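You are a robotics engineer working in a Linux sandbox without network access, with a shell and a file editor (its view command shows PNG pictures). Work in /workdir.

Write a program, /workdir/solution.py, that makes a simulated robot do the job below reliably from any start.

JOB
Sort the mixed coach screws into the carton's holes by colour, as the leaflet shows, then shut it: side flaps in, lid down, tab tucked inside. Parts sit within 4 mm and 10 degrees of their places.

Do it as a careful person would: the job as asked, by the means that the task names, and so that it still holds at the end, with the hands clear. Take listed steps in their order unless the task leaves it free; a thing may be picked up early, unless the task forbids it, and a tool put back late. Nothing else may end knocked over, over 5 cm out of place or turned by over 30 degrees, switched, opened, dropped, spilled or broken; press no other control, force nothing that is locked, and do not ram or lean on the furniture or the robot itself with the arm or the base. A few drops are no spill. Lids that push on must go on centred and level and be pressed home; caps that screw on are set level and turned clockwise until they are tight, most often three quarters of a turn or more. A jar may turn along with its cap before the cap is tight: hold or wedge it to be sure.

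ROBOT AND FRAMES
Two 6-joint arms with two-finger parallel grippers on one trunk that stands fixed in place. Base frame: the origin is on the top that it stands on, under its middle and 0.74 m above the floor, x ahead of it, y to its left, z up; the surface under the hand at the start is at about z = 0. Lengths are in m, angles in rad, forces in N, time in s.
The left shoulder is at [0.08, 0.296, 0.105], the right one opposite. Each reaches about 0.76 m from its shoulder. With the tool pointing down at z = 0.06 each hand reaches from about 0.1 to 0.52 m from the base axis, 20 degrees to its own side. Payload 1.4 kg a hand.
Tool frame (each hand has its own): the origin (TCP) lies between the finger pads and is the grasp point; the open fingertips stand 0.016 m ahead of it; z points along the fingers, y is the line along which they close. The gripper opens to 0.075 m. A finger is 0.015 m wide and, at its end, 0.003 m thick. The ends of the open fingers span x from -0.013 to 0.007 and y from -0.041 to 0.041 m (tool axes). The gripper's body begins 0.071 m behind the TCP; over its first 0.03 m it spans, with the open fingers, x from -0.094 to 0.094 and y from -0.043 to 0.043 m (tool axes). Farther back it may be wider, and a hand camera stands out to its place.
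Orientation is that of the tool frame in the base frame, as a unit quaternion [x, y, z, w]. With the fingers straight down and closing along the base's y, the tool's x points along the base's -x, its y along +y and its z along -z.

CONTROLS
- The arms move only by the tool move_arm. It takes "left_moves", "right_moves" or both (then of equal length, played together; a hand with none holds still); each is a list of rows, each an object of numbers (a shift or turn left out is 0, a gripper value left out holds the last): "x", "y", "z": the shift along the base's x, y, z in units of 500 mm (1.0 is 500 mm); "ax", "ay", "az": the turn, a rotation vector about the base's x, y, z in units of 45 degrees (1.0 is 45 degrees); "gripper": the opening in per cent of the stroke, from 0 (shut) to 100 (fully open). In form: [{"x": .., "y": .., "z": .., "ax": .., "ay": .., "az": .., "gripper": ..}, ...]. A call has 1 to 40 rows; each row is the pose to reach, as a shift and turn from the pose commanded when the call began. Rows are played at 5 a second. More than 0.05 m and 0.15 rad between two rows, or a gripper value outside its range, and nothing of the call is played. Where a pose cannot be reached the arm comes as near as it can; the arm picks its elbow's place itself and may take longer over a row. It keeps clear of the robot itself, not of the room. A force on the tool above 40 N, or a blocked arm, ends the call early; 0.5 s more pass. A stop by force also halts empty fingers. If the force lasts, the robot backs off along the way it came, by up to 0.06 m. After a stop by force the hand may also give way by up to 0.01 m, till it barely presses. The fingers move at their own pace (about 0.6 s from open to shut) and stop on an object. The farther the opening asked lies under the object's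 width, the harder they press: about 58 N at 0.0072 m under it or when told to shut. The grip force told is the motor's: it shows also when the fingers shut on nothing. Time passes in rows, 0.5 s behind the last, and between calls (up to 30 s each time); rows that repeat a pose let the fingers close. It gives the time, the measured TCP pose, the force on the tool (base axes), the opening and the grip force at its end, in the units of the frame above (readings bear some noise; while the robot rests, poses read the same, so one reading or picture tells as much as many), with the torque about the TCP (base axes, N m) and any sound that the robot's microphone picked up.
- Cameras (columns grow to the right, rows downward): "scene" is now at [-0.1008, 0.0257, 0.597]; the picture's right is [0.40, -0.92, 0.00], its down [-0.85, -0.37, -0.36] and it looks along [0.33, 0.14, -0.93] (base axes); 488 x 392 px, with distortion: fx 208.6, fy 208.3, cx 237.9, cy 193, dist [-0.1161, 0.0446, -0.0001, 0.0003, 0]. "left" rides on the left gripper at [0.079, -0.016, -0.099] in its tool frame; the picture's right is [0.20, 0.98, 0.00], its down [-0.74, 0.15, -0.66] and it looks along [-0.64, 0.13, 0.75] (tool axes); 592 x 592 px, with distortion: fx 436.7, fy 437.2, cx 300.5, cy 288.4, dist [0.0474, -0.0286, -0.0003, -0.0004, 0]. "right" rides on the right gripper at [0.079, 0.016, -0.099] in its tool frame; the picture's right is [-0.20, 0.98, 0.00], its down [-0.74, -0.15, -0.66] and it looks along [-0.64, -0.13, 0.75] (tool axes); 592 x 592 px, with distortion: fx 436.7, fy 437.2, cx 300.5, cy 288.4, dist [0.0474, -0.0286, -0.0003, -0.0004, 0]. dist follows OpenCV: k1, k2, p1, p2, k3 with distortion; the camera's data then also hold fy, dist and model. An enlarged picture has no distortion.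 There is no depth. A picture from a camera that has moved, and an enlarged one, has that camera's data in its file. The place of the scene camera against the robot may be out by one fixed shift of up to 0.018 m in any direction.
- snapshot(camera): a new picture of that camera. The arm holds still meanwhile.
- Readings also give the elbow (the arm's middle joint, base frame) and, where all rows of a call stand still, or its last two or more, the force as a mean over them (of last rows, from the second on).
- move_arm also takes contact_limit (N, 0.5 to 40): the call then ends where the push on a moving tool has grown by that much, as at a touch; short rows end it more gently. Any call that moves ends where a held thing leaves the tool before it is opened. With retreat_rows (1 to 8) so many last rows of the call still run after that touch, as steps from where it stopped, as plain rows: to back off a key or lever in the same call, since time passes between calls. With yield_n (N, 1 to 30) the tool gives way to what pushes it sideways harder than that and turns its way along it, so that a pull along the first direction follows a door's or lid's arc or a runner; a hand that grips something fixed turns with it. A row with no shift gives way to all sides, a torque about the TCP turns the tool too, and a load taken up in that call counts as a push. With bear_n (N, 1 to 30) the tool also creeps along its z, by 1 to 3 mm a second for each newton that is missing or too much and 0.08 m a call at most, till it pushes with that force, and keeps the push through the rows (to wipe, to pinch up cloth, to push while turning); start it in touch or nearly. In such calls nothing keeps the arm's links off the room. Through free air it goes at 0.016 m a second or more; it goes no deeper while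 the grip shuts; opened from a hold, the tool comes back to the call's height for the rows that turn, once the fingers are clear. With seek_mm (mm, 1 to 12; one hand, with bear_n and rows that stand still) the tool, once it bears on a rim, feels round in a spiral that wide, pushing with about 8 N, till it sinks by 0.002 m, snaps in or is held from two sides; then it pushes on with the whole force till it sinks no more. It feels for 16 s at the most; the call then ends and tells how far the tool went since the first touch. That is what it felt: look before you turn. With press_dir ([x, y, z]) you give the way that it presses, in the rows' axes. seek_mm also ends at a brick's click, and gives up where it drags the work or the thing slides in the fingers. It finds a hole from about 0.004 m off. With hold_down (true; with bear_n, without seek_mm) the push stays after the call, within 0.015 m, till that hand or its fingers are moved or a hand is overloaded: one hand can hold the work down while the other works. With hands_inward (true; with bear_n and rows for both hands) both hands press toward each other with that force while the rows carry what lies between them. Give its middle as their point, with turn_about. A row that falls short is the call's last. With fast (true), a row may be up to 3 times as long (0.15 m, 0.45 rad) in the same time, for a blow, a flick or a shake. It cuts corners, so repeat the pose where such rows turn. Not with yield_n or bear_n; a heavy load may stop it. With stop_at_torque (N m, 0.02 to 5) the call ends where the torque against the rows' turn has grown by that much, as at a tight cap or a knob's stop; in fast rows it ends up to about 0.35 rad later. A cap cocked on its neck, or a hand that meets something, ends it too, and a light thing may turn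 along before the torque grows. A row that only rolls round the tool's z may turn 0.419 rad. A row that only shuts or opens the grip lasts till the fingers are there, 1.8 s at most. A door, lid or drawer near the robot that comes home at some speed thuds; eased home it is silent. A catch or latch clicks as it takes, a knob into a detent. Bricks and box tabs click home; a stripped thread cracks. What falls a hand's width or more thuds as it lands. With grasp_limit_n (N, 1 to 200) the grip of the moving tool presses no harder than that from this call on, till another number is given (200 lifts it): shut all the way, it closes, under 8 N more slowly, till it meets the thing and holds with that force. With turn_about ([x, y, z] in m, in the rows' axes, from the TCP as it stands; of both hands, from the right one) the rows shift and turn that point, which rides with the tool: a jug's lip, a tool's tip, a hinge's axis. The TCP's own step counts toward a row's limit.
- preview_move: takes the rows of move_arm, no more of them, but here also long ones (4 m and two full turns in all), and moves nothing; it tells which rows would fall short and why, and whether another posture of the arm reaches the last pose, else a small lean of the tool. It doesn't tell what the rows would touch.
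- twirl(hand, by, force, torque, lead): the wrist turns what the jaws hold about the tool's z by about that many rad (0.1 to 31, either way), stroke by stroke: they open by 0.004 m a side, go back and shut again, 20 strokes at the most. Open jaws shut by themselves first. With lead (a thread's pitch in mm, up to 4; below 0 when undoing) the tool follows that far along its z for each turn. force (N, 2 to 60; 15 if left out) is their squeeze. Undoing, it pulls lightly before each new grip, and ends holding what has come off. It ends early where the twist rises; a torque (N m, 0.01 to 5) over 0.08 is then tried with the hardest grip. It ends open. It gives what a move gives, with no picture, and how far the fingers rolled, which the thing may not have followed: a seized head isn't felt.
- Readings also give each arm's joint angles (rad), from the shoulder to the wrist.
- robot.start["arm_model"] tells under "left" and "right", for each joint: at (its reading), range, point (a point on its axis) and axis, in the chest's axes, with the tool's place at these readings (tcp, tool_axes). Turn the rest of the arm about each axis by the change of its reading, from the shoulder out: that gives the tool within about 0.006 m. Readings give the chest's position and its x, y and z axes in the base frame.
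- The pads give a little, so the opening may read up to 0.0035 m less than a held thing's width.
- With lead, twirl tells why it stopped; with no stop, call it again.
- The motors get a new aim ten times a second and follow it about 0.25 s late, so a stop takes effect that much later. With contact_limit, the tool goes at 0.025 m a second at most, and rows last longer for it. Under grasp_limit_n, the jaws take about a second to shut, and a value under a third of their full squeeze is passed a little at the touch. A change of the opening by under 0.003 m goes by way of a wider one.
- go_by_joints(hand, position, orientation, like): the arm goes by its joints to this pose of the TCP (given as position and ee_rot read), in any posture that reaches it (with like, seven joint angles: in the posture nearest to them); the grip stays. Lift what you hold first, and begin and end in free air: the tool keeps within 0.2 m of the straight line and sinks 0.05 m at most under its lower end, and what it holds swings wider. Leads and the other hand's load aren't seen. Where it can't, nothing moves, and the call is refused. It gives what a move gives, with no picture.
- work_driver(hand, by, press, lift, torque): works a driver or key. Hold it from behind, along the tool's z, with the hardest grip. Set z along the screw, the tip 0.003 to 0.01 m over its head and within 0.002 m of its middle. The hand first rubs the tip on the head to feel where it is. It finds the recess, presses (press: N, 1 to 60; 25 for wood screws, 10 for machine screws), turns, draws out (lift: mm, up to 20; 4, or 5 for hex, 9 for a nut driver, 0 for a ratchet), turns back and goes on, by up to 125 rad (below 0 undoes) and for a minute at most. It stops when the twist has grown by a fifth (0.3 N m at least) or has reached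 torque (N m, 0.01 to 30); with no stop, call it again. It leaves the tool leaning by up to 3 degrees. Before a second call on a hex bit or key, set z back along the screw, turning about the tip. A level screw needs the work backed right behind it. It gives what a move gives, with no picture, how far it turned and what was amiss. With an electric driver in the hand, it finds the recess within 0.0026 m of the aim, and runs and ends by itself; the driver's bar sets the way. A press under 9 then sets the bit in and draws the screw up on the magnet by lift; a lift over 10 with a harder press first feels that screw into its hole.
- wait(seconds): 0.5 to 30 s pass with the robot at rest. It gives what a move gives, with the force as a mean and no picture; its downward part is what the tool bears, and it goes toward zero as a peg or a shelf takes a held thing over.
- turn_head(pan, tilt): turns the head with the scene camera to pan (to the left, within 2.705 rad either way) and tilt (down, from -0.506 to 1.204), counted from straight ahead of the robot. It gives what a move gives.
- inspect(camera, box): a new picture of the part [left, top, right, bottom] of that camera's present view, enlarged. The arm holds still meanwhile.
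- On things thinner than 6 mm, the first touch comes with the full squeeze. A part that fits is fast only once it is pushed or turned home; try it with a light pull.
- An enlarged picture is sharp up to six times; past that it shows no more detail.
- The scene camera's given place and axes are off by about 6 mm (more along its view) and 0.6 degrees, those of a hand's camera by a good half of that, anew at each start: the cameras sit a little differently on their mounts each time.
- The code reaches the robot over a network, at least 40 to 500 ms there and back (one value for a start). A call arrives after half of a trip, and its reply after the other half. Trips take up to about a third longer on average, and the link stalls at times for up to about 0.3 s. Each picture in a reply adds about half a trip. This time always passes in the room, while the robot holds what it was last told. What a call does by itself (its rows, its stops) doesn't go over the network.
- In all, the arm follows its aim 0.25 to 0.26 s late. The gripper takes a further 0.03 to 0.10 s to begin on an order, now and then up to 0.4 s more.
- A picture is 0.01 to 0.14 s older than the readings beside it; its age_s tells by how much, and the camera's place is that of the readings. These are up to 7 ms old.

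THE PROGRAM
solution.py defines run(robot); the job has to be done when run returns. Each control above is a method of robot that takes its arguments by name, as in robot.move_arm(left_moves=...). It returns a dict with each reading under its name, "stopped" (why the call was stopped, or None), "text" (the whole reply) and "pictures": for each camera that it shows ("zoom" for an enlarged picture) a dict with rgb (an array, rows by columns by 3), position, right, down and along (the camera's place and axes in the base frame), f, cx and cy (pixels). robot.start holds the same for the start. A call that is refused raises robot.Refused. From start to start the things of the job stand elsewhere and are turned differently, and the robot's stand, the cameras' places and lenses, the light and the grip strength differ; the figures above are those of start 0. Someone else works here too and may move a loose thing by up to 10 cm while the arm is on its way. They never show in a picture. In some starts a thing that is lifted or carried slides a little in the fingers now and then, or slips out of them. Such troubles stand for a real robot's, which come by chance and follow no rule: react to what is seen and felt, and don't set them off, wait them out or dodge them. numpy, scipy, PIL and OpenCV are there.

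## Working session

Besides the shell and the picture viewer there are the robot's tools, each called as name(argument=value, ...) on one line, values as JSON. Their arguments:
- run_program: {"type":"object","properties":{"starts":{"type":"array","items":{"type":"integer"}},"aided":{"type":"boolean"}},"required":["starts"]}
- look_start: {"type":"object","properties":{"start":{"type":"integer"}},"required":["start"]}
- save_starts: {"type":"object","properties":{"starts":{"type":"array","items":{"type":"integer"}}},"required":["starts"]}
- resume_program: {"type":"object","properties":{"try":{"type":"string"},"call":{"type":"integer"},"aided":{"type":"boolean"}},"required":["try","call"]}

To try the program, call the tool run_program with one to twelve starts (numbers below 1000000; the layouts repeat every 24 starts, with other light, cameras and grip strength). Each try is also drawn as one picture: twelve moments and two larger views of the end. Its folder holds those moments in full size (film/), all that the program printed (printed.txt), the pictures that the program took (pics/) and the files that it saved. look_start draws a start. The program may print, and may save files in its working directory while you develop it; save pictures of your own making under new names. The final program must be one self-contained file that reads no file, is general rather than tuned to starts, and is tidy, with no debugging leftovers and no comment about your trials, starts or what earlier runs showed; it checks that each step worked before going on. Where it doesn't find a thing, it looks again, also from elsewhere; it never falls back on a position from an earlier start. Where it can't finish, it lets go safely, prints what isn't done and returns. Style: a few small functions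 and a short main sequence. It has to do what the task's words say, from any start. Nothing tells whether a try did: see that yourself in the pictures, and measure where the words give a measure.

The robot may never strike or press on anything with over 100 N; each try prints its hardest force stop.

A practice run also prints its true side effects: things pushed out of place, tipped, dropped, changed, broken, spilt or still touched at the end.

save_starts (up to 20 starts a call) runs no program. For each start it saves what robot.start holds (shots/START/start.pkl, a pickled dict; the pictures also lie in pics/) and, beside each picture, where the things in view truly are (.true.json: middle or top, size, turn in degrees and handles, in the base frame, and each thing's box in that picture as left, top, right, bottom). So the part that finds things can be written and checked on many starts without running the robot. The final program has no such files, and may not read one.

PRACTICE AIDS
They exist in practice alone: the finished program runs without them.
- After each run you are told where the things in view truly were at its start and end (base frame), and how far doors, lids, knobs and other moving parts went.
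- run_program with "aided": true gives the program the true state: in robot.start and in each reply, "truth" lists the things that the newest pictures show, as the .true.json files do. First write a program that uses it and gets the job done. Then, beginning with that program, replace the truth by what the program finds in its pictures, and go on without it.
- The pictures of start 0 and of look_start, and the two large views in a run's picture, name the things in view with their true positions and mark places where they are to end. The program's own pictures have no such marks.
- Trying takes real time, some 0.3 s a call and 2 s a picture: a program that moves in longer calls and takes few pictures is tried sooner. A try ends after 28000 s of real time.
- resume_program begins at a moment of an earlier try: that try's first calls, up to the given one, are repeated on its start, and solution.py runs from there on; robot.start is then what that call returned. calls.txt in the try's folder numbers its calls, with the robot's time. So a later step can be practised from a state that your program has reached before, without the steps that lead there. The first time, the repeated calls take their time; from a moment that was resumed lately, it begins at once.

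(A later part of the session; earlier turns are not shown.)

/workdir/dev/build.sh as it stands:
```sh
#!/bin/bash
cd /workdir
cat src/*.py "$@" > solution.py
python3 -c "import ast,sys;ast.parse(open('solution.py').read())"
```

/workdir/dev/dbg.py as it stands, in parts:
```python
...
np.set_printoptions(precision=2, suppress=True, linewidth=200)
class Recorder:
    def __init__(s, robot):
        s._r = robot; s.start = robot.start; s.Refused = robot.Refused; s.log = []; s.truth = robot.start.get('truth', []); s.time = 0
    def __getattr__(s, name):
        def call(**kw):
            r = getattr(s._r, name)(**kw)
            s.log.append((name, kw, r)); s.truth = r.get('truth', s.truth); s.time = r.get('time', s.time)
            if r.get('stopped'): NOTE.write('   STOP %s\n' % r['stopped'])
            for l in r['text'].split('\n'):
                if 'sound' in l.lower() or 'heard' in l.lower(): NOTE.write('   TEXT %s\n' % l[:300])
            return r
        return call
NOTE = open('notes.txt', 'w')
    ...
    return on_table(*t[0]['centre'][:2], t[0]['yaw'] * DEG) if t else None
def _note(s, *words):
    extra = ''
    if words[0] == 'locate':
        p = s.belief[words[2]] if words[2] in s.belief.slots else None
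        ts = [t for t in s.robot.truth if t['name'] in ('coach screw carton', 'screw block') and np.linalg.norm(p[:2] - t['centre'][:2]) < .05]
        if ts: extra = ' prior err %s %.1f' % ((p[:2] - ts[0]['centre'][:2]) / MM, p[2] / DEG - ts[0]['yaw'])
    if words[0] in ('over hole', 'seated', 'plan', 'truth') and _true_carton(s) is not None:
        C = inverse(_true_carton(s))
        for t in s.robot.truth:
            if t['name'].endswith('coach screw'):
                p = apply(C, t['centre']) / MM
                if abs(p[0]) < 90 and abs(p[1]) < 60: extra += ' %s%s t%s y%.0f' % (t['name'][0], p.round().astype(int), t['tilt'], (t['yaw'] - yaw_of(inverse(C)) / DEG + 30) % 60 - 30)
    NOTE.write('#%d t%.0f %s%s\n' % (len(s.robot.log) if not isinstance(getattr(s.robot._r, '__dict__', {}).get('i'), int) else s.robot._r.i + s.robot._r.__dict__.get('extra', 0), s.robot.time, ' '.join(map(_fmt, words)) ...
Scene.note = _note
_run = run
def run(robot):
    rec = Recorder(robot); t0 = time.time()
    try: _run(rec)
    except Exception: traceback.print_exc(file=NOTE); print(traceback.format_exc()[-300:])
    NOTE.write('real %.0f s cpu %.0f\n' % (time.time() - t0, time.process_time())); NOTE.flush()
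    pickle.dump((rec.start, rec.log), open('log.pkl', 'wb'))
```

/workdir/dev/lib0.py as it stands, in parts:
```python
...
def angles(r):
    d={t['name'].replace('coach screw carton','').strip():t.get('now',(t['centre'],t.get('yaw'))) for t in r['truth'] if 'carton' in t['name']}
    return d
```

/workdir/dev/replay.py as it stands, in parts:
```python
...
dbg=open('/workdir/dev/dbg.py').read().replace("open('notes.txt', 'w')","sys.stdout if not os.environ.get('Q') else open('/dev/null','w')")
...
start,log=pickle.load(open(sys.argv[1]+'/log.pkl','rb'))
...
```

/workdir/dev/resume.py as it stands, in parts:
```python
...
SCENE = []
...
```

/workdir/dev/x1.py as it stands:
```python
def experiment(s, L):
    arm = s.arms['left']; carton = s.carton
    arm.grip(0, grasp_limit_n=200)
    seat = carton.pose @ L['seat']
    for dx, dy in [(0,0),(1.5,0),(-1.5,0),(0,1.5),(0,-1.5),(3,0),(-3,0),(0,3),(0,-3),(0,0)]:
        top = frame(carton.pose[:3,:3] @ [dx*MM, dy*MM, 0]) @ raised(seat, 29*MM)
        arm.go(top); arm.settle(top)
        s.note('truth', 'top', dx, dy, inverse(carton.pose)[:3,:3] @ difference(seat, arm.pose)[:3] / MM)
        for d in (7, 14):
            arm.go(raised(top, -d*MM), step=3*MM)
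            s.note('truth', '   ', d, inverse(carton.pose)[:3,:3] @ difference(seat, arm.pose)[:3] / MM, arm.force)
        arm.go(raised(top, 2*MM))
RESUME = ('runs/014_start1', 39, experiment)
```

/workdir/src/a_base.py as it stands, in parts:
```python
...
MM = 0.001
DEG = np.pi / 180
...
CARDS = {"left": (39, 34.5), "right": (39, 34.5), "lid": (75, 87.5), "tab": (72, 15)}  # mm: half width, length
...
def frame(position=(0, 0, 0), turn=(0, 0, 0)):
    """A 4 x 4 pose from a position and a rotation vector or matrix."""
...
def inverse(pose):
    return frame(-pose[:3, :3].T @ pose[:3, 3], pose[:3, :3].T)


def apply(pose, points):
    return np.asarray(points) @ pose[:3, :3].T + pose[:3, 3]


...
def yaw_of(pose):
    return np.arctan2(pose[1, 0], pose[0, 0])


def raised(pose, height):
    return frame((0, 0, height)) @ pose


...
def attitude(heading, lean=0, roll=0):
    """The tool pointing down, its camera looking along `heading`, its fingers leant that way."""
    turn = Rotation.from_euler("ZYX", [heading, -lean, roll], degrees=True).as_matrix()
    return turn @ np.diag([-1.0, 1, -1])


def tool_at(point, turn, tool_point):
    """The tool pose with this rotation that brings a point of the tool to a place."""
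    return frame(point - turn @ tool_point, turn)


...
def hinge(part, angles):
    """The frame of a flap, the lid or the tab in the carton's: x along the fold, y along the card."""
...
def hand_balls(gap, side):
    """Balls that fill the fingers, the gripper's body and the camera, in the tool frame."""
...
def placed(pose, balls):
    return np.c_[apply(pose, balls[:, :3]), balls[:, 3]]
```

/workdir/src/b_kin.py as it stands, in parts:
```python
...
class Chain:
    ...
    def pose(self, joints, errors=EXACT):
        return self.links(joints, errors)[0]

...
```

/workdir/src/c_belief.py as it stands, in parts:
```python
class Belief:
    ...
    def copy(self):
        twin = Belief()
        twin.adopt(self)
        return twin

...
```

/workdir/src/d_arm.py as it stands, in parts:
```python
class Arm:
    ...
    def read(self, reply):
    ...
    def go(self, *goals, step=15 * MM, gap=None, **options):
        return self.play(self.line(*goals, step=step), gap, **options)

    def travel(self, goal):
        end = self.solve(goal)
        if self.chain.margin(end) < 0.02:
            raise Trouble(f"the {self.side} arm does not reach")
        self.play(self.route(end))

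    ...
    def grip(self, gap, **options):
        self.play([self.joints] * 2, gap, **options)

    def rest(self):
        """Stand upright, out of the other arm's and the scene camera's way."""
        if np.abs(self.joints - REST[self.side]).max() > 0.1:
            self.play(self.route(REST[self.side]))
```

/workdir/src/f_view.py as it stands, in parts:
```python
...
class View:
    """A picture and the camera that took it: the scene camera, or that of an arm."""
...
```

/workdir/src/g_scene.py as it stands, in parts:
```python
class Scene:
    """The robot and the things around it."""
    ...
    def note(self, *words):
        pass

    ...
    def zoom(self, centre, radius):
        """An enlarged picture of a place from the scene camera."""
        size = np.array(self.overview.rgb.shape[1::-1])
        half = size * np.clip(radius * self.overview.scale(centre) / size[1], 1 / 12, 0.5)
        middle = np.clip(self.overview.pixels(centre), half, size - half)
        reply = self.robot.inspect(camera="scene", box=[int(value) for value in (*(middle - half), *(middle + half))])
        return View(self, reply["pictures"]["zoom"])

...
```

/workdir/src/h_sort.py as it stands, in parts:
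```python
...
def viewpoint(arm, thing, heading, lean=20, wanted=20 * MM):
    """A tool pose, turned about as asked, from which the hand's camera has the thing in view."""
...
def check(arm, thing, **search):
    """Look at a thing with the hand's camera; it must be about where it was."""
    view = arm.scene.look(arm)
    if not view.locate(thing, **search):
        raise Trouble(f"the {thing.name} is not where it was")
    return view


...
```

View /workdir/runs/017_start1/film.png

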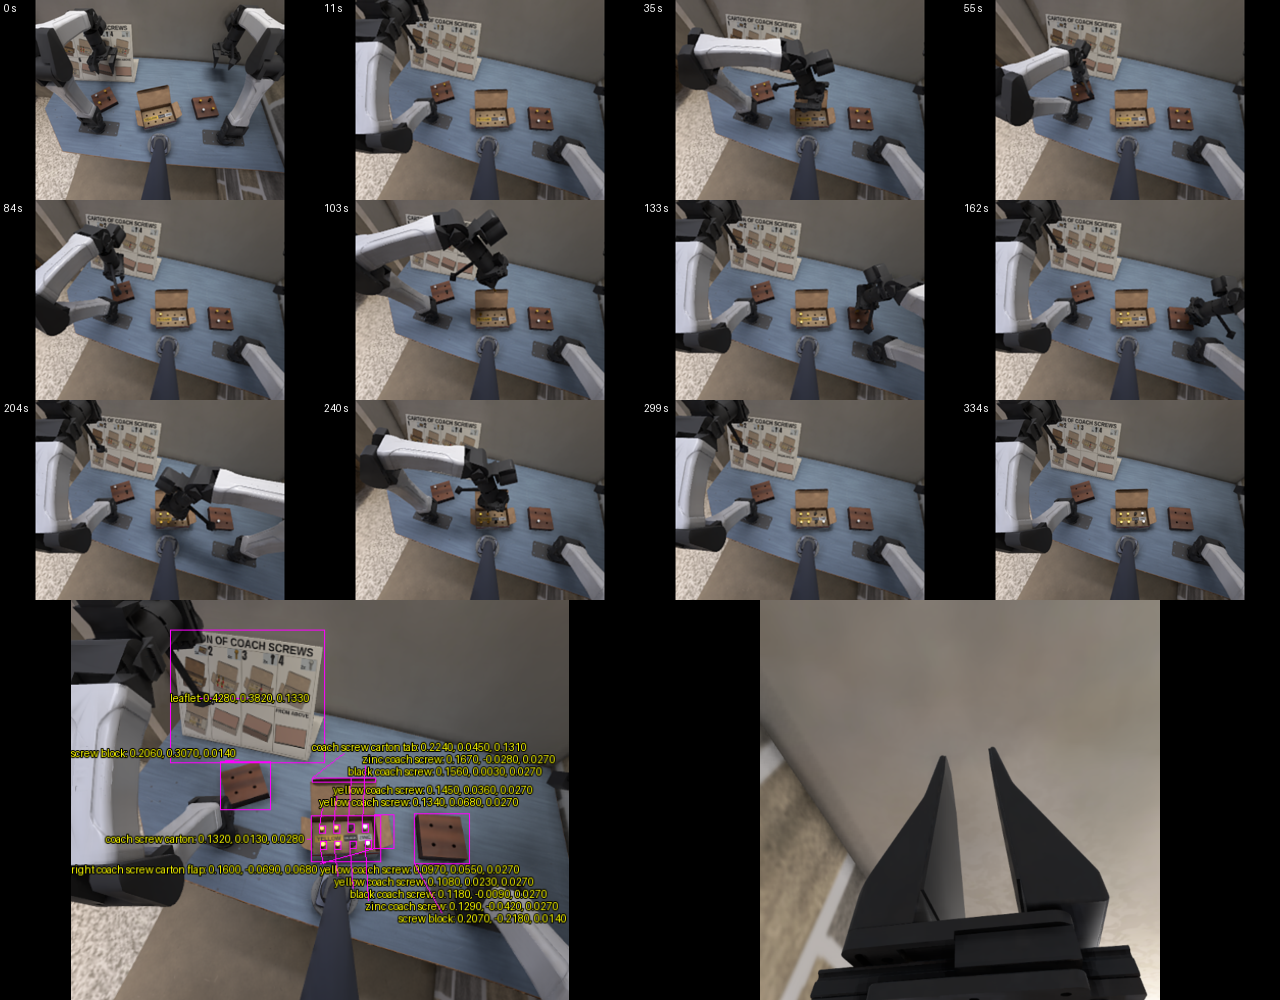

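```bash
cd /workdir; cat dev/replay.py; tail -5 runs/017_start1/calls.txt | cut -c1-200; head -3 runs/015_start1/calls.txt | cut -c1-200;  tail -3 runs/015_start1/calls.txt | cut -c1-200; ls runs/017_start1 runs/017_start1/film; du -sh runs; df -h . | tail -1; cat dev/t2.py; cat dev/mont.py dev/crop.py
```

```text
"""python3 dev/replay.py rundir [script] : replays the logged replies through the present src; script runs after, with S (scene) and L (locals of the frames)"""
import sys,pickle,glob,os,traceback,io
import numpy as np
src=''.join(open(f).read() for f in sorted(glob.glob('/workdir/src/*.py')))
dbg=open('/workdir/dev/dbg.py').read().replace("open('notes.txt', 'w')","sys.stdout if not os.environ.get('Q') else open('/dev/null','w')")
open('/tmp/sol.py','w').write(src+dbg)
exec(compile(src+dbg,'/tmp/sol.py','exec'))
start,log=pickle.load(open(sys.argv[1]+'/log.pkl','rb'))
class End(BaseException):pass
class Fake:
    Refused=ValueError
    def __init__(s):s.start=start;s.i=0
    def __getattr__(s,name):
        def call(**kw):
            while s.i<len(log) and name=='move_arm'!=log[s.i][0] and False:pass
            if s.i>=min(len(log),int(os.environ.get('N',9999))):raise End('end')
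            if log[s.i][0]!=name:
                if name=='move_arm':return next(e[2] for e in log[s.i-1::-1] if e[0]=='move_arm')
                while s.i<len(log) and log[s.i][0]=='move_arm':
                    for a in S.arms.values():a.read(log[s.i][2])
                    s.i+=1
                if s.i>=len(log) or log[s.i][0]!=name:raise End('diverged')
            s.i+=1;return log[s.i-1][2]
        return call
_init=Scene.__init__
def _i(s,r):
    global S;S=s;_init(s,r)
Scene.__init__=_i
_fit=View.fit
def fit(v,thing,prior,*a,**k):
    out=_fit(v,thing,prior,*a,**k);n=v.scene.robot._r.i
    if str(n) in os.environ.get('SHOW','').split(','):
        im=cv2.resize((v.rgb*(0.6+0.4*v.free[...,None])).astype(np.uint8)[...,::-1],None,fx=2,fy=2,interpolation=cv2.INTER_CUBIC)
        for b,col in((prior,(0,0,255)),(out[0],(0,255,0))):
            pose=on_table(*b[thing.name]);eye=v.pose(b)[:3,3];P=apply(pose,thing.edges(apply(inverse(pose),eye))[:,0])
            P=P[~hidden(eye,P,thing.boxes(pose))]
            for p in v.pixels(P,b):cv2.circle(im,(int(p[0]*2+1),int(p[1]*2+1)),2,col,-1)
        cv2.imwrite('/tmp/show%d.png'%n,im)
    return out
View.fit=fit
L={}
try:_run(Recorder(Fake()))
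except (Exception,End) as e:
    print('ENDED',repr(e))
    tb=e.__traceback__
    if not isinstance(e,(End,Trouble)):traceback.print_exc()
    while tb:
        if tb.tb_frame.f_code.co_filename=='/tmp/sol.py':L.update(tb.tb_frame.f_locals)
        tb=tb.tb_next
if len(sys.argv)>2:exec(sys.argv[2])
201 325.2 s move_arm
202 326.8 s move_arm
203 328.1 s move_arm
204 329.8 s move_arm
205 334.0 s move_arm
1 3.5 s move_arm
2 3.6 s snapshot
3 4.0 s snapshot
101 163.9 s move_arm
102 165.4 s move_arm
103 166.5 s move_arm
runs/017_start1:
calls.txt
film
film.png
log.pkl
notes.txt
pics
printed.txt
solution.py

runs/017_start1/film:
00_0s.png
01_11s.png
02_35s.png
03_55s.png
04_84s.png
05_103s.png
06_133s.png
07_162s.png
08_204s.png
09_240s.png
10_299s.png
11_334s.png
464M	runs
/dev/vda        252G  2.0G   80G   3% /
# offline planning check on all layouts (truth from shots; left block from logs where hidden)
import sys,pickle,time,glob,json
import numpy as np
np.set_printoptions(precision=3,suppress=True,linewidth=170)
exec(''.join(open(f).read() for f in sorted(glob.glob('src/*.py'))))
class R: pass
def layout(n):
    T=[]
    for f in glob.glob(f'shots/{n}/pics/*.true.json'):
        for t in json.load(open(f))['things']:
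            if not any(u['name']==t['name'] and u['centre']==t['centre'] for u in T):T.append(t)
    r=R();r.start=pickle.load(open(f'shots/{n}/start.pkl','rb'));s=Scene(r);bl=list(s.blocks)
    for t in T:
        p=np.r_[t['centre'][:2],t.get('yaw',0)*DEG]
        if t['name']=='coach screw carton':th=s.carton
        elif t['name']=='screw block':th=bl.pop(0);th.screws={0:'yellow',3:'yellow',1:'black',2:'zinc'}
        elif t['name']=='leaflet':th=s.leaflet;p[:2]=apply(on_table(*p),(0,-0.096,0))[:2]
        else:continue
        s.belief.reset(th.name,p,UNKNOWN_PLACE);s.things.append(th)
    for b in bl:s.blocks.remove(b)
    for b in s.blocks:
        b.screws={}
        for k in range(4):
            c=b.screw(k)[:2,3]
            for t in T:
                if t['name'].endswith('coach screw') and np.linalg.norm(c-t['centre'][:2])<.01:b.screws[k]=t['name'].split()[0]
    for b in s.blocks:
        rest=['black','yellow','zinc','yellow']
        for c in b.screws.values():rest.remove(c)
        for k in range(4):
            if k not in b.screws:b.screws[k]=rest.pop()
    for a in s.arms.values():s.belief.mean[s.belief.slots[a.side][:6]]=np.random.default_rng(n+len(a.side)).normal(size=6)*1.4*DEG
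    for a in s.arms.values():put(a,REST[a.side])
    return s
def put(a,q):a.joints=q.copy()
if __name__=='__main__':
  for n in map(int,sys.argv[1:]):
    s=layout(n);t0=time.time();out=[];last=None
    for colour in HOLE_COLOURS:
        ch=plan(s,colour,[last]) if last else (False,)
        if not ch[0]:ch=plan(s,colour,list(s.arms.values()))
        if not ch[0]:out.append('FAIL '+colour);continue
        _,sc,arm,lean,block,socket,hole=ch;ob=s.obstacles(arm)
        a,ta=best_grip(arm,block.screw(socket),in_hand(lean),ob,PICK_GAP);b,tb=best_grip(arm,s.carton.screw(hole),in_hand(lean),ob,RELEASE_GAP)
        v=''
        try:va=viewpoint(arm,block,*heading_of(ta));v+='%d'%round(heading_of(va)[0]-heading_of(ta)[0])
        except Trouble:v+='X'
        arm.held=in_hand(lean)
        try:vb=viewpoint(arm,s.carton,*heading_of(tb));v+='/%d'%round(heading_of(vb)[0]-heading_of(tb)[0])
        except Trouble:v+='/X'
        arm.held=None
        out.append('%s%d:%d %.1f %s'%(arm.side[0],hole,lean,min(a,b),v if v!='0/0' else ''));last=arm
        s.carton.screws[hole]=block.screws.pop(socket)
    print(n,len(s.blocks),'%.0fs'%(time.time()-t0),' | '.join(out))
import sys,cv2,numpy as np
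def mont(files,out,cols=3,scale=1.0,rot=False):
    ims=[cv2.imread(f) for f in files]
    ims=[cv2.resize(i,None,fx=scale,fy=scale,interpolation=cv2.INTER_CUBIC if scale>1 else cv2.INTER_AREA) for i in ims]
    h=max(i.shape[0] for i in ims); w=max(i.shape[1] for i in ims)
    rows=(len(ims)+cols-1)//cols
    m=np.zeros((rows*h,cols*w,3),np.uint8)
    for k,i in enumerate(ims):
        i=i.copy()
        cv2.putText(i,files[k].split('/')[-1],(3,14),0,0.45,(0,255,255),1)
        m[k//cols*h:k//cols*h+i.shape[0],k%cols*w:k%cols*w+i.shape[1]]=i
    cv2.imwrite(out,m)
if __name__=='__main__':
    mont(sys.argv[4:],sys.argv[1],int(sys.argv[2]),float(sys.argv[3]))
import sys,cv2,numpy as np
# crop.py file x0 y0 x1 y1 scale out
def crop(f,x0,y0,x1,y1,s,grid=20):
    im=cv2.imread(f) if isinstance(f,str) else f
    c=cv2.resize(im[y0:y1,x0:x1],None,fx=s,fy=s,interpolation=cv2.INTER_CUBIC)
    for x in range((x0+grid-1)//grid*grid,x1,grid):
        u=int((x-x0+.5)*s);cv2.line(c,(u,0),(u,8),(0,255,0));cv2.putText(c,str(x),(u-10,20),0,0.35,(0,255,0))
        for y in range((y0+grid-1)//grid*grid,y1,grid): cv2.circle(c,(u,int((y-y0+.5)*s)),1,(0,255,0),-1)
    for y in range((y0+grid-1)//grid*grid,y1,grid):
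        v=int((y-y0+.5)*s);cv2.putText(c,str(y),(0,v+4),0,0.35,(0,255,0))
    return c
if __name__=='__main__':
    a=sys.argv;cv2.imwrite(a[7],crop(a[1],*map(int,a[2:6]),float(a[6])))
```

```bash
cd /workdir; python3 - <<'E'
import re
s=open('dev/dbg.py').read()
s=s.replace("""            r = getattr(s._r, name)(**kw)
""","""            if SCENE: STATES[BASE[0] + len(s.log)] = dump_state(SCENE[0])
            r = getattr(s._r, name)(**kw)
""")
s=s.replace("class Recorder:","""SCENE, STATES, BASE = [], {}, [0]
_scene_init = Scene.__init__
def _scene_init2(s, r): _scene_init(s, r); SCENE[:] = [s]
Scene.__init__ = _scene_init2
def dump_state(s):
    return dict(belief=(dict(s.belief.slots), s.belief.mean.copy(), s.belief.cov.copy()), things=[t.name for t in s.things],
                screws={t.name: dict(t.screws) for t in [s.carton] + s.blocks}, angles=dict(s.carton.angles),
                arms={k: (a.joints.copy(), a.gap, None if a.held is None else a.held.copy(), a.force) for k, a in s.arms.items()},
                overview=OVER[0])
OVER = [None]
def load_state(s, st):
    s.belief.slots, s.belief.mean, s.belief.cov = dict(st['belief'][0]), st['belief'][1].copy(), st['belief'][2].copy()
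    allt = {t.name: t for t in [s.carton, s.leaflet] + s.blocks}
    s.things = [allt[n] for n in st['things']]
    for n, v in st['screws'].items(): allt[n].screws = dict(v)
    s.carton.angles = dict(st['angles'])
    for k, v in st['arms'].items(): a = s.arms[k]; a.joints, a.gap, a.held, a.force = v
    if st['overview'] is not None: OVER[0] = st['overview']; s.overview = View(s, st['overview'])
class Recorder:""")
s=s.replace("""            s.log.append((name, kw, r));""","""            if name == 'snapshot' and kw['camera'] == 'scene': OVER[0] = r['pictures']['scene']
            s.log.append((name, kw, r));""")
s=s.replace("""    NOTE.write('#%d t%.0f %s%s\\n' % (len(s.robot.log) if not isinstance(getattr(s.robot._r, '__dict__', {}).get('i'), int) else s.robot._r.i + s.robot._r.__dict__.get('extra', 0), s.robot.time,""","""    if words[0] == 'a':
        for t in s.robot.truth:
            if t['name'] == 'coach screw carton': extra += ' C%s %s' % (np.round(np.array(t['centre'][:2]) * 1000).astype(int), t['yaw']) + (' tilt %s' % t['tilt'] if t.get('tilt') else '')
        for key, word in (('L', 'left coach'), ('R', 'right coach'), ('lid', 'carton lid'), ('tab', 'carton tab')):
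            for t in s.robot.truth:
                if word in t['name']: extra += ' %s %s' % (key, _now(t))
    NOTE.write('#%d t%.0f %s%s\\n' % (s.robot._r.i if isinstance(getattr(s.robot._r, '__dict__', {}).get('i'), int) else BASE[0] + len(s.robot.log), s.robot.time,""")
s=s.replace("def _note(s","""def _now(t):
    if 'now' in t: return t['now']
    for v in t.values():
        if isinstance(v, dict) and 'now' in v: return v['now']
def _note(s""")
s=s.replace("""    pickle.dump((rec.start, rec.log), open('log.pkl', 'wb'))""","""    pickle.dump((rec.start, rec.log), open('log.pkl', 'wb'))
    STATES[BASE[0] + len(rec.log)] = dump_state(SCENE[0]); pickle.dump((rec.start, STATES), open('states.pkl', 'wb'))""")
open('dev/dbg.py','w').write(s)
open('dev/from.py','w').write('''

# ======== start from a saved state of an earlier try: FROM = (rundir, call), experiment(s)
def _run(rec):
    start, states = pickle.load(open('/workdir/' + FROM[0] + '/states.pkl', 'rb'))
    now = rec.start; rec.start = start; BASE[0] = FROM[1]
    s = Scene(rec); load_state(s, states[FROM[1]])
    if 'left_position' in now:
        for a in s.arms.values(): a.read(now)
    experiment(s)
''')
r=open('dev/replay.py').read()
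r=r.replace("if len(sys.argv)>2","if os.environ.get('SAVE'):\n    STATES[len(S.robot.log)]=dump_state(S);pickle.dump((start,STATES),open(sys.argv[1]+'/states.pkl','wb'))\nif len(sys.argv)>2")
open('dev/replay.py','w').write(r)
E
rm dev/resume.py dev/x1.py
SAVE=1 Q=1 python3 dev/replay.py runs/017_start1 "print(len(S.robot.log), S.carton.screws); print([t for t in S.robot.truth if 'carton' in t['name']])"
```

```text
205 {0: 'yellow', 1: 'yellow', 2: 'yellow', 3: 'yellow', 5: 'black', 4: 'black', 7: 'zinc', 6: 'zinc'}
[{'name': 'coach screw carton', 'centre': [0.132, 0.013, 0.028], 'size': [0.15, 0.09, 0.056], 'yaw': -71.0, 'tilt': 0, 'foot_top_z': [0.0, 0.056]}, {'name': 'coach screw carton tab', 'centre': [0.224, 0.045, 0.131], 'moves': 'turns', 'axis': [-0.32, 0.95, 0.0], 'pivot': [0.227, 0.046, 0.124], 'now': 36.0, 'shut_open': [5.0, 100.0]}, {'name': 'right coach screw carton flap', 'centre': [0.16, -0.069, 0.068], 'moves': 'turns', 'axis': [0.95, 0.32, 0.0], 'pivot': [0.156, -0.058, 0.057], 'now': 138.1, 'shut_open': [0.0, 200.0]}]
```

```bash
cd /workdir; ls runs/017_start1/pics | head -20; python3 dev/mont.py dev/v.png 2 1.6 $(ls runs/017_start1/pics/*zoom*.png | sed -n '1p;6p')
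```

```text
000_left.json
000_left.png
000_right.json
000_right.png
000_scene.json
000_scene.png
002_left.json
002_left.png
003_right.json
003_right.png
006_scene.json
006_scene.png
007_zoom.json
007_zoom.png
008_zoom.json
008_zoom.png
009_zoom.json
009_zoom.png
011_zoom.json
011_zoom.png
```

```bash
cd /workdir; python3 dev/crop.py runs/017_start1/pics/000_scene.png 0 30 260 220 4.5 dev/v.png; python3 dev/mont.py dev/v2.png 1 2 runs/017_start1/pics/$(ls runs/017_start1/pics/ | grep zoom.png | tail -1)
```

```text
(no output)
```

View /workdir/dev/v2.png

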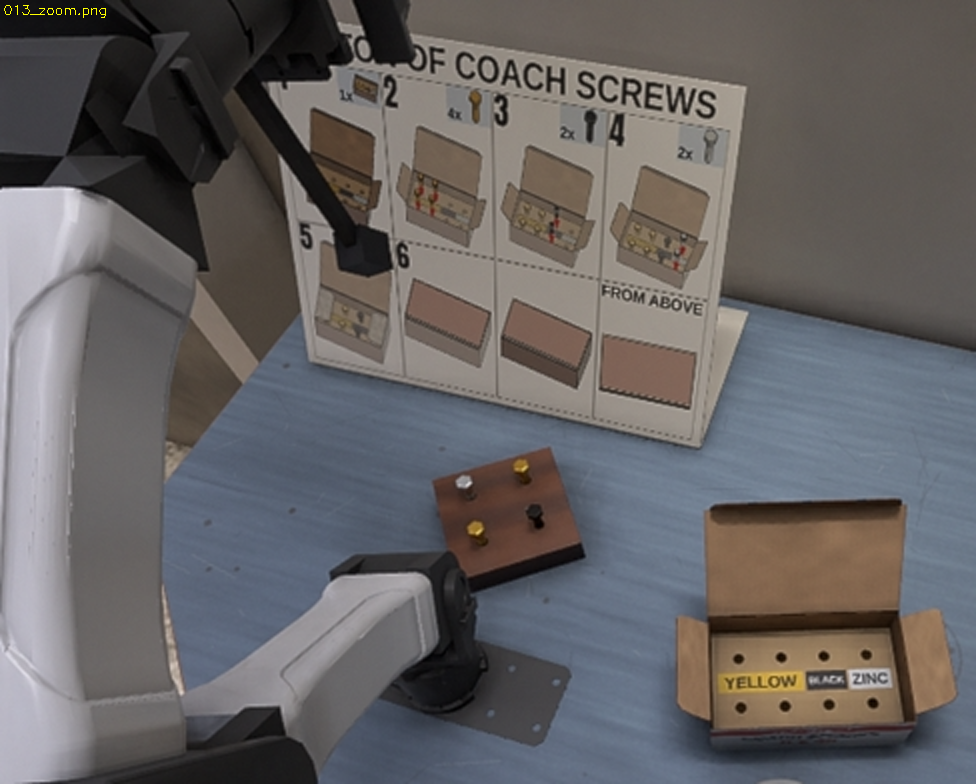

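```bash
cd /workdir; cat > dev/xlib.py <<'E'
NAIL = np.array([6, 0, 16]) * MM
def on_card(s, part, angle, u, r, lift=0, **other):
    return apply(s.carton.pose @ hinge(part, {**s.carton.angles, part: angle, **other}), np.array([u, r, lift]) * MM)
def inward(s, arm):
    return yaw_of(s.carton.pose) / DEG + (0 if arm.side == 'left' else 180)
def shot(s, r=100):
    return s.zoom(apply(s.carton.pose, (0, 0, .05)), r * MM)
def local(s, arm, p=NAIL):
    return apply(inverse(s.carton.pose) @ arm.pose, p) / MM
def fold(s, arm, angles, lean=25, r=24, each=False):
    turn = attitude(inward(s, arm), lean)
    poses = [tool_at(on_card(s, arm.side, a, 0, r, 1), turn, NAIL) for a in angles]
    return poses
E
cat > dev/x1.py <<'E'
FROM = ('runs/017_start1', 205)
def experiment(s):
    s.note('a', 'begin')
    for side, low, hold in (('left', 0, 0), ('right', -10, 5)):
        arm = s.arms[side]
        arm.grip(0)
        arm.travel(viewpoint(arm, s.carton, inward(s, arm)))
        check(arm, s.carton)
        first = fold(s, arm, [165])[0]
        arm.travel(first)
        for angs in ([150, 135, 120], [105, 90, 75, 60], [45, 30, 15, low]):
            arm.go(*fold(s, arm, angs), step=5 * MM)
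            s.note('a', side, angs[-1], local(s, arm), arm.force)
        shot(s)
        if hold: s.robot.wait(seconds=hold)
        for angs in ([30], [60], [90]):
            arm.go(*fold(s, arm, angs), step=5 * MM)
            s.note('a', side, angs[-1], local(s, arm), arm.force)
        arm.go(raised(arm.pose, 30 * MM))
        s.note('a', 'up')
        arm.rest()
        s.note('a', 'rest')
        shot(s)
        s.robot.wait(seconds=10)
        s.note('a', 'waited')
E
dev/build.sh dev/dbg.py dev/from.py dev/xlib.py dev/x1.py
```

```text
(no output)
```

resume_program(try="runs/017_start1", call=205, aided=true)

```text
start 1: the program ran to its end; ended at 406 s after 31 calls; force stops 0; side effects: none; picture: runs/018_start1/film.png
truly, at the start (base frame, m): coach screw carton middle [0.131, 0.016, 0.028], turned -71.0 degrees; yellow coach screw middle [0.171, 0.312, 0.029], turned -53.0 degrees; yellow coach screw middle [0.241, 0.303, 0.029], turned -53.0 degrees; yellow coach screw middle [0.189, -0.247, 0.029], turned -78.0 degrees; yellow coach screw middle [0.227, -0.188, 0.029], turned -78.0 degrees; black coach screw middle [0.202, 0.272, 0.029], turned -53.0 degrees; black coach screw middle [0.238, -0.237, 0.029], turned -78.0 degrees; zinc coach screw middle [0.211, 0.342, 0.029], turned -53.0 degrees; zinc coach screw middle [0.178, -0.199, 0.029], turned -78.0 degrees; leaflet middle [0.428, 0.382, 0.133], turned -88.0 degrees; screw block middle [0.206, 0.307, 0.014], turned -53.0 degrees; screw block middle [0.208, -0.218, 0.014], turned -78.0 degrees; coach screw carton tab middle [0.222, 0.047, 0.132], turned to 36.0 degrees (shut 5.0, open 100.0); coach screw carton lid middle [0.199, 0.039, 0.092], turned to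 128.0 degrees (shut 0.0, open 200.0); left coach screw carton flap middle [0.102, 0.097, 0.069], turned to 132.0 degrees (shut 0.0, open 200.0); right coach screw carton flap middle [0.159, -0.067, 0.068], turned to 138.0 degrees (shut 0.0, open 200.0)
truly, at the end (base frame, m): coach screw carton middle [0.132, 0.013, 0.028], turned -71.0 degrees; yellow coach screw middle [0.097, 0.055, 0.027], turned 169.0 degrees; yellow coach screw middle [0.134, 0.068, 0.027], turned 169.0 degrees; yellow coach screw middle [0.108, 0.023, 0.027], turned -71.0 degrees; yellow coach screw middle [0.145, 0.036, 0.027], turned -11.0 degrees; black coach screw middle [0.156, 0.003, 0.027], turned 169.0 degrees; black coach screw middle [0.118, -0.009, 0.027], turned -11.0 degrees; zinc coach screw middle [0.129, -0.042, 0.027], turned 169.0 degrees; zinc coach screw middle [0.168, -0.029, 0.027], turned -11.0 degrees; leaflet middle [0.428, 0.382, 0.133], turned -88.0 degrees; screw block middle [0.206, 0.307, 0.014], turned -53.0 degrees; screw block middle [0.207, -0.218, 0.014], turned -78.0 degrees; coach screw carton tab middle [0.225, 0.045, 0.131], turned to 36.0 degrees (shut 5.0, open 100.0); right coach screw carton flap middle [0.16, -0.071, 0.065], turned to 148.2 degrees (shut 0.0, open 200.0)
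truly, parts that move: coach screw carton tab turns from 5 (shut) to 100 (open) degrees: 36 at the start, 36 to 36 on the way, 36 at the end; coach screw carton lid turns from 0 (shut) to 200 (open) degrees: 128 at the start, 128 to 129.4 on the way, 129.4 at the end; left coach screw carton flap turns from 0 (shut) to 200 (open) degrees: 132 at the start, 132 to 170 on the way, 142 at the end; right coach screw carton flap turns from 0 (shut) to 200 (open) degrees: 138 at the start, 138 to 170.3 on the way, 148.2 at the end
```

```bash
cd /workdir; R=$(ls -d runs/* | tail -1); cat $R/notes.txt | cut -c1-220
```

```text
#205 t0 a begin C[132  13] -71.0 R 138.1 tab 36.0
#208 t337 locate left carton 93 0.949 0.566 prior err [-5.51  0.36] -0.2
#210 t340 a left 120 [-89.57   0.54  75.89] [0.7 0.2 0.5] C[132  13] -71.0 L 142.1 R 138.1 lid 129.3 tab 36.0
#211 t343 a left 60 [-64.7    0.72  78.89] [ 0.1 -0.5 -0.5] C[132  13] -71.0 L 142.0 R 138.1 lid 129.3 tab 36.0
#212 t345 a left 0 [-48.82  -0.69  60.02] [-1.6  0.4 -0.5] C[132  13] -71.0 L 142.0 R 138.1 lid 129.3 tab 36.0
#214 t346 a left 30 [-55.03  -0.91  67.06] [ 0.9 -0.9  0.1] C[132  13] -71.0 L 142.0 R 138.1 lid 129.3 tab 36.0
#215 t348 a left 60 [-63.77   1.25  78.55] [-1.2 -0.2 -0.4] C[132  13] -71.0 L 142.0 R 138.1 lid 129.3 tab 36.0
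#216 t349 a left 90 [-73.87  -0.4   82.92] [ 0.5 -0.7  0.6] C[132  13] -71.0 L 142.0 R 138.1 lid 129.3 tab 36.0
#217 t350 a up C[132  13] -71.0 L 142.0 R 138.1 lid 129.3 tab 36.0
#218 t354 a rest C[132  13] -71.0 R 138.1 tab 36.0
#220 t365 a waited C[132  13] -71.0 R 138.1 tab 36.0
#223 t371 locate right carton 104 1 0.688 prior err [-5.35 -0.  ] -0.3
#225 t375 a right 120 [89.07 -2.85 76.87] [ 0.2 -0.8  0.2] C[132  13] -71.0 L 142.0 R 148.2 lid 129.4 tab 36.0
#226 t377 a right 60 [64.48 -0.86 78.14] [ 0.5 -0.2 -1.1] C[132  13] -71.0 L 142.0 R 148.2 lid 129.4 tab 36.0
#227 t380 a right -10 [50.09  0.93 56.11] [-0.3 -0.4 -0.4] C[132  13] -71.0 L 142.0 R 148.2 lid 129.4 tab 36.0
#230 t387 a right 30 [54.59 -0.01 66.51] [ 0.  -0.6 -0.2] C[132  13] -71.0 L 142.0 R 148.2 lid 129.4 tab 36.0
#231 t388 a right 60 [63.41 -0.52 77.39] [-0.5 -0.3 -0.8] C[132  13] -71.0 L 142.0 R 148.2 lid 129.4 tab 36.0
#232 t389 a right 90 [74.3   2.03 84.18] [-1.1  1.  -0.7] C[132  13] -71.0 L 142.0 R 148.2 lid 129.4 tab 36.0
#233 t391 a up C[132  13] -71.0 L 142.0 R 148.2 lid 129.4 tab 36.0
#234 t395 a rest C[132  13] -71.0 R 148.2 tab 36.0
#236 t406 a waited C[132  13] -71.0 R 148.2 tab 36.0
real 67 s cpu 3
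```

```bash
cd /workdir; python3 - <<'E'
s=open('dev/x1.py').read()
s=s.replace("""        first = fold(s, arm, [165])[0]
        arm.travel(first)
""","""        first = fold(s, arm, [165], r=45)[0]
        arm.travel(raised(first, 35 * MM))
        arm.go(first, fold(s, arm, [165])[0], step=8 * MM)
""")
open('dev/x1.py','w').write(s)
E
dev/build.sh dev/dbg.py dev/from.py dev/xlib.py dev/x1.py
```

```text
(no output)
```

resume_program(try="runs/017_start1", call=205, aided=true)

```text
start 1: the program ran to its end; ended at 411 s after 33 calls; force stops 0; side effects: none; picture: runs/019_start1/film.png
truly, at the start (base frame, m): coach screw carton middle [0.131, 0.016, 0.028], turned -71.0 degrees; yellow coach screw middle [0.171, 0.312, 0.029], turned -53.0 degrees; yellow coach screw middle [0.241, 0.303, 0.029], turned -53.0 degrees; yellow coach screw middle [0.189, -0.247, 0.029], turned -78.0 degrees; yellow coach screw middle [0.227, -0.188, 0.029], turned -78.0 degrees; black coach screw middle [0.202, 0.272, 0.029], turned -53.0 degrees; black coach screw middle [0.238, -0.237, 0.029], turned -78.0 degrees; zinc coach screw middle [0.211, 0.342, 0.029], turned -53.0 degrees; zinc coach screw middle [0.178, -0.199, 0.029], turned -78.0 degrees; leaflet middle [0.428, 0.382, 0.133], turned -88.0 degrees; screw block middle [0.206, 0.307, 0.014], turned -53.0 degrees; screw block middle [0.208, -0.218, 0.014], turned -78.0 degrees; coach screw carton tab middle [0.222, 0.047, 0.132], turned to 36.0 degrees (shut 5.0, open 100.0); coach screw carton lid middle [0.199, 0.039, 0.092], turned to 128.0 degrees (shut 0.0, open 200.0); left coach screw carton flap middle [0.102, 0.097, 0.069], turned to 132.0 degrees (shut 0.0, open 200.0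); right coach screw carton flap middle [0.159, -0.067, 0.068], turned to 138.0 degrees (shut 0.0, open 200.0)
truly, at the end (base frame, m): coach screw carton middle [0.131, 0.016, 0.028], turned -72.0 degrees; yellow coach screw middle [0.096, 0.058, 0.027], turned 168.0 degrees; yellow coach screw middle [0.133, 0.071, 0.027], turned 169.0 degrees; yellow coach screw middle [0.106, 0.026, 0.027], turned -71.0 degrees; yellow coach screw middle [0.144, 0.039, 0.027], turned -12.0 degrees; black coach screw middle [0.155, 0.006, 0.027], turned 169.0 degrees; black coach screw middle [0.116, -0.006, 0.027], turned -12.0 degrees; zinc coach screw middle [0.127, -0.039, 0.027], turned 168.0 degrees; zinc coach screw middle [0.165, -0.026, 0.027], turned -12.0 degrees; leaflet middle [0.428, 0.382, 0.133], turned -88.0 degrees; screw block middle [0.206, 0.307, 0.014], turned -53.0 degrees; screw block middle [0.207, -0.218, 0.014], turned -78.0 degrees; coach screw carton tab middle [0.225, 0.048, 0.13], turned to 36.0 degrees (shut 5.0, open 100.0); right coach screw carton flap middle [0.15, -0.042, 0.066], turned to 35.6 degrees (shut 0.0, open 200.0)
truly, parts that move: coach screw carton tab turns from 5 (shut) to 100 (open) degrees: 36 at the start, 36 to 36 on the way, 36 at the end; coach screw carton lid turns from 0 (shut) to 200 (open) degrees: 128 at the start, 128 to 130.6 on the way, 130.6 at the end; left coach screw carton flap turns from 0 (shut) to 200 (open) degrees: 132 at the start, 14.7 to 144.1 on the way, 51.6 at the end; right coach screw carton flap turns from 0 (shut) to 200 (open) degrees: 138 at the start, -0 to 151.3 on the way, 35.6 at the end
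```

```bash
cd /workdir; R=$(ls -d runs/* | tail -1); cat $R/notes.txt | cut -c1-220
```

```text
#205 t0 a begin C[132  13] -71.0 R 138.1 tab 36.0
#208 t337 locate left carton 93 0.949 0.567 prior err [-5.51  0.36] -0.2
#211 t343 a left 120 [-81.97  -1.11  79.6 ] [-0.5  1.  -0.2] C[136   0] -71.0 L 103.3 R 138.1 lid 129.4 tab 36.0
#212 t345 a left 60 [-64.32   0.87  77.45] [-0.6  1.5 -1. ] C[136   0] -71.0 L 68.5 R 138.1 lid 129.4 tab 36.0
#213 t348 a left 0 [-49.    -1.31  61.55] [ 0.5 -0.2  1.4] C[136   0] -71.0 L 14.7 R 138.1 lid 129.5 tab 36.0
#215 t349 a left 30 [-56.35   0.1   66.31] [-0.2 -0.6 -1.5] C[136   0] -71.0 L 36.9 R 138.1 lid 129.5 tab 36.0
#216 t350 a left 60 [-62.64   0.5   80.24] [ 0.2 -1.2  1.8] C[136   0] -71.0 L 51.3 R 138.1 lid 129.5 tab 36.0
#217 t352 a left 90 [-76.2    0.96  79.8 ] [ 0.1 -0.4 -0.7] C[136   0] -71.0 L 51.3 R 138.1 lid 129.5 tab 36.0
#218 t353 a up C[136   0] -71.0 L 51.3 R 138.1 lid 129.5 tab 36.0
#219 t357 a rest C[136   0] -71.0 R 138.1 lid 129.5 tab 36.0
#221 t368 a waited C[136   0] -71.0 R 138.1 lid 129.5 tab 36.0
#224 t374 locate right carton 89 0.947 5.44 prior err [-9.53 12.91] -0.3
#227 t380 a right 120 [86.02  1.72 77.84] [-0.3 -0.2  0.6] C[131  16] -72.0 L 51.4 R 116.3 lid 130.3 tab 36.0
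#228 t382 a right 60 [64.08 -1.24 77.78] [-0.6 -0.8 -0.9] C[130  16] -72.0 L 51.5 R 74.5 lid 130.3 tab 36.0
   TEXT heard: thud
#229 t385 a right -10 [47.86  2.28 57.81] [1.  0.2 1.9] C[131  16] -72.0 L 51.5 R -0.0 lid 130.4 tab 36.0
#232 t392 a right 30 [55.15 -1.78 64.98] [-0.5  0.  -0.7] C[131  16] -72.0 L 51.6 R 32.9 lid 130.6 tab 36.0
#233 t393 a right 60 [66.03  0.27 77.89] [-0.8  0.3 -0.3] C[131  16] -72.0 L 51.6 R 35.6 lid 130.6 tab 36.0
#234 t395 a right 90 [73.79  1.1  83.6 ] [ 0.1 -0.6 -0.3] C[131  16] -72.0 L 51.6 R 35.6 lid 130.6 tab 36.0
#235 t396 a up C[131  16] -72.0 L 51.6 R 35.6 lid 130.6 tab 36.0
#236 t400 a rest C[131  16] -72.0 R 35.6 tab 36.0
#238 t411 a waited C[131  16] -72.0 R 35.6 tab 36.0
real 76 s cpu 3
```

```bash
cd /workdir; cat > dev/xlib.py <<'E'
FINGERTIP = np.array([0, 0, 16]) * MM
def inward(s, arm):
    return yaw_of(s.carton.pose) / DEG + (0 if arm.side == 'left' else 180)
def shot(s, r=100):
    return s.zoom(apply(s.carton.pose, (0, 0, .05)), r * MM)
def local(s, arm, p=FINGERTIP):
    return apply(inverse(s.carton.pose) @ arm.pose, p) / MM
def touching(arm, part, angle, spot, turn, lift=0, **other):
    carton = arm.scene.carton
    card = carton.pose @ hinge(part, {**carton.angles, part: angle, **other})
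    tool = tool_at(apply(card, np.array([*spot, 0]) * MM), turn, FINGERTIP)
    balls = placed(inverse(card) @ tool, hand_balls(0, arm.side))
    half, length = np.array(CARDS[part]) * MM
    aside = np.hypot(np.maximum(np.abs(balls[:, 0]) - half, 0), np.maximum(np.abs(balls[:, 1] - length / 2) - length / 2, 0))
    over = aside < balls[:, 3]
    height = (np.sqrt(balls[over, 3] ** 2 - aside[over] ** 2) - balls[over, 2]).max()
    return frame(card[:3, 2] * (height + lift * MM)) @ tool
def flap(s, arm, lean=45, r=24, low=8):
    part = arm.side; turn = attitude(inward(s, arm), lean)
    first = touching(arm, part, s.carton.angles[part] + 10, (0, r), turn)
    out = frame(-s.carton.pose[:3, 0] * (1 if part == 'left' else -1) * 20 * MM) @ first
    arm.travel(raised(out, 30 * MM))
    arm.go(out, first)
    arm.go(*[touching(arm, part, a, (0, r), turn) for a in np.linspace(s.carton.angles[part], low, 10)], step=8 * MM)
    s.note('a', part, local(s, arm), arm.force)
    arm.go(raised(arm.pose, 40 * MM))
    s.carton.angles[part] = 48
    s.note('a', part, 'up')
E
cat > dev/x1.py <<'E'
FROM = ('runs/017_start1', 205)
def experiment(s):
    s.note('a', 'begin')
    for side in ('left', 'right'):
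        arm = s.arms[side]
        arm.grip(0)
        arm.travel(viewpoint(arm, s.carton, inward(s, arm)))
        check(arm, s.carton)
        flap(s, arm)
        if side == 'left': arm.rest()
    arm.travel(viewpoint(arm, s.carton, inward(s, arm)))
    check(arm, s.carton)
    turn = attitude(inward(s, arm), 35); spot = (-35, 75)
    first = touching(arm, 'lid', 138, spot, turn)
    arm.travel(raised(first, 35 * MM)); arm.go(first)
    for angs in ([128, 120, 110], [100, 90, 80], [70, 60], [50, 40], [30, 20], [12]):
        arm.go(*[touching(arm, 'lid', a, spot, turn) for a in angs], step=8 * MM)
        s.note('a', angs[-1], local(s, arm), arm.force)
    shot(s)
    for a in (20, 30, 40, 50, 60, 70):
        arm.go(touching(arm, 'lid', a, spot, turn))
        s.note('a', a, local(s, arm), arm.force)
    shot(s)
E
dev/build.sh dev/dbg.py dev/from.py dev/xlib.py dev/x1.py
```

```text
(no output)
```

resume_program(try="runs/017_start1", call=205, aided=true)

```text
start 1: the program ran to its end; ended at 337 s after 3 calls; force stops 0; side effects: none; picture: runs/020_start1/film.png
truly, at the start (base frame, m): coach screw carton middle [0.131, 0.016, 0.028], turned -71.0 degrees; yellow coach screw middle [0.171, 0.312, 0.029], turned -53.0 degrees; yellow coach screw middle [0.241, 0.303, 0.029], turned -53.0 degrees; yellow coach screw middle [0.189, -0.247, 0.029], turned -78.0 degrees; yellow coach screw middle [0.227, -0.188, 0.029], turned -78.0 degrees; black coach screw middle [0.202, 0.272, 0.029], turned -53.0 degrees; black coach screw middle [0.238, -0.237, 0.029], turned -78.0 degrees; zinc coach screw middle [0.211, 0.342, 0.029], turned -53.0 degrees; zinc coach screw middle [0.178, -0.199, 0.029], turned -78.0 degrees; leaflet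 middle [0.428, 0.382, 0.133], turned -88.0 degrees; screw block middle [0.206, 0.307, 0.014], turned -53.0 degrees; screw block middle [0.208, -0.218, 0.014], turned -78.0 degrees; coach screw carton tab middle [0.222, 0.047, 0.132], turned to 36.0 degrees (shut 5.0, open 100.0); coach screw carton lid middle [0.199, 0.039, 0.092], turned to 128.0 degrees (shut 0.0, open 200.0); left coach screw carton flap middle [0.102, 0.097, 0.069], turned to 132.0 degrees (shut 0.0, open 200.0); right coach screw carton flap middle [0.159, -0.067, 0.068], turned to 138.0 degrees (shut 0.0, open 200.0)
truly, at the end (base frame, m): coach screw carton middle [0.132, 0.013, 0.028], turned -71.0 degrees; yellow coach screw middle [0.097, 0.055, 0.027], turned 169.0 degrees; yellow coach screw middle [0.134, 0.068, 0.027], turned 169.0 degrees; yellow coach screw middle [0.108, 0.023, 0.027], turned -71.0 degrees; yellow coach screw middle [0.145, 0.036, 0.027], turned -11.0 degrees; black coach screw middle [0.156, 0.003, 0.027], turned 169.0 degrees; black coach screw middle [0.118, -0.009, 0.027], turned -11.0 degrees; zinc coach screw middle [0.129, -0.042, 0.027], turned 169.0 degrees; zinc coach screw middle [0.167, -0.029, 0.027], turned -11.0 degrees; coach screw carton lid middle [0.201, 0.037, 0.091], turned to 129.2 degrees (shut 0.0, open 200.0); left coach screw carton flap middle [0.104, 0.095, 0.069], turned to 132.1 degrees (shut 0.0, open 200.0); coach screw carton tab middle [0.224, 0.045, 0.131], turned to 36.0 degrees (shut 5.0, open 100.0); right coach screw carton flap middle [0.16, -0.07, 0.068], turned to 138.1 degrees (shut 0.0, open 200.0); screw block middle [0.207, -0.218, 0.014], turned -78.0 degrees; screw block middle [0.206, 0.307, 0.014], turned -53.0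 degrees
truly, parts that move: coach screw carton tab turns from 5 (shut) to 100 (open) degrees: 36 at the start, 36 to 36 on the way, 36 at the end; coach screw carton lid turns from 0 (shut) to 200 (open) degrees: 128 at the start, 128 to 129.2 on the way, 129.2 at the end; left coach screw carton flap turns from 0 (shut) to 200 (open) degrees: 132 at the start, 132 to 132.1 on the way, 132.1 at the end; right coach screw carton flap turns from 0 (shut) to 200 (open) degrees: 138 at the start, 138 to 138.1 on the way, 138.1 at the end
 * MM))
    ~~~~~~~~~~^^^^^^^^^^^^^^^^^^^^^^
  File "solution.py", line 404, in travel
    self.play(self.route(end))
              ~~~~~~~~~~^^^^^
  File "solution.py", line 372, in route
    raise Trouble(f"the {self.side} arm finds no free way")
<run_path>.Trouble: the left arm finds no free way
```

```bash
cd /workdir; R=$(ls -d runs/* | tail -1); cat $R/notes.txt | cut -c1-220; python3 dev/mont.py dev/v.png 2 1.4 $(ls $R/pics/*zoom.png | tail -2)
```

```text
#205 t0 a begin C[132  13] -71.0 R 138.1 tab 36.0
#208 t337 locate left carton 92 0.948 0.568 prior err [-5.51  0.36] -0.2
Traceback (most recent call last):
  File "solution.py", line 1045, in run
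    try: _run(rec)
         ~~~~^^^^^
  File "solution.py", line 1059, in _run
    experiment(s)
    ~~~~~~~~~~^^^
  File "solution.py", line 1096, in experiment
    flap(s, arm)
    ~~~~^^^^^^^^
  File "solution.py", line 1081, in flap
    arm.travel(raised(out, 30 * MM))
    ~~~~~~~~~~^^^^^^^^^^^^^^^^^^^^^^
  File "solution.py", line 404, in travel
    self.play(self.route(end))
              ~~~~~~~~~~^^^^^
  File "solution.py", line 372, in route
    raise Trouble(f"the {self.side} arm finds no free way")
<run_path>.Trouble: the left arm finds no free way
real 13 s cpu 7
ls: cannot access 'runs/020_start1/pics/*zoom.png': No such file or directory
Traceback (most recent call last):
  File "/workdir/dev/mont.py", line 14, in <module>
    mont(sys.argv[4:],sys.argv[1],int(sys.argv[2]),float(sys.argv[3]))
    ~~~~^^^^^^^^^^^^^^^^^^^^^^^^^^^^^^^^^^^^^^^^^^^^^^^^^^^^^^^^^^^^^^
  File "/workdir/dev/mont.py", line 5, in mont
    h=max(i.shape[0] for i in ims); w=max(i.shape[1] for i in ims)
ValueError: max() iterable argument is empty
```

```bash
cd /workdir; R=runs/019_start1; ls $R/pics | tail; python3 dev/mont.py dev/v.png 2 1.3 $(ls $R/pics/*zoom.png | tail -4)
```

```text
253_zoom.json
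253_zoom.png
259_zoom.json
259_zoom.png
264_right.json
264_right.png
270_zoom.json
270_zoom.png
278_zoom.json
278_zoom.png
```

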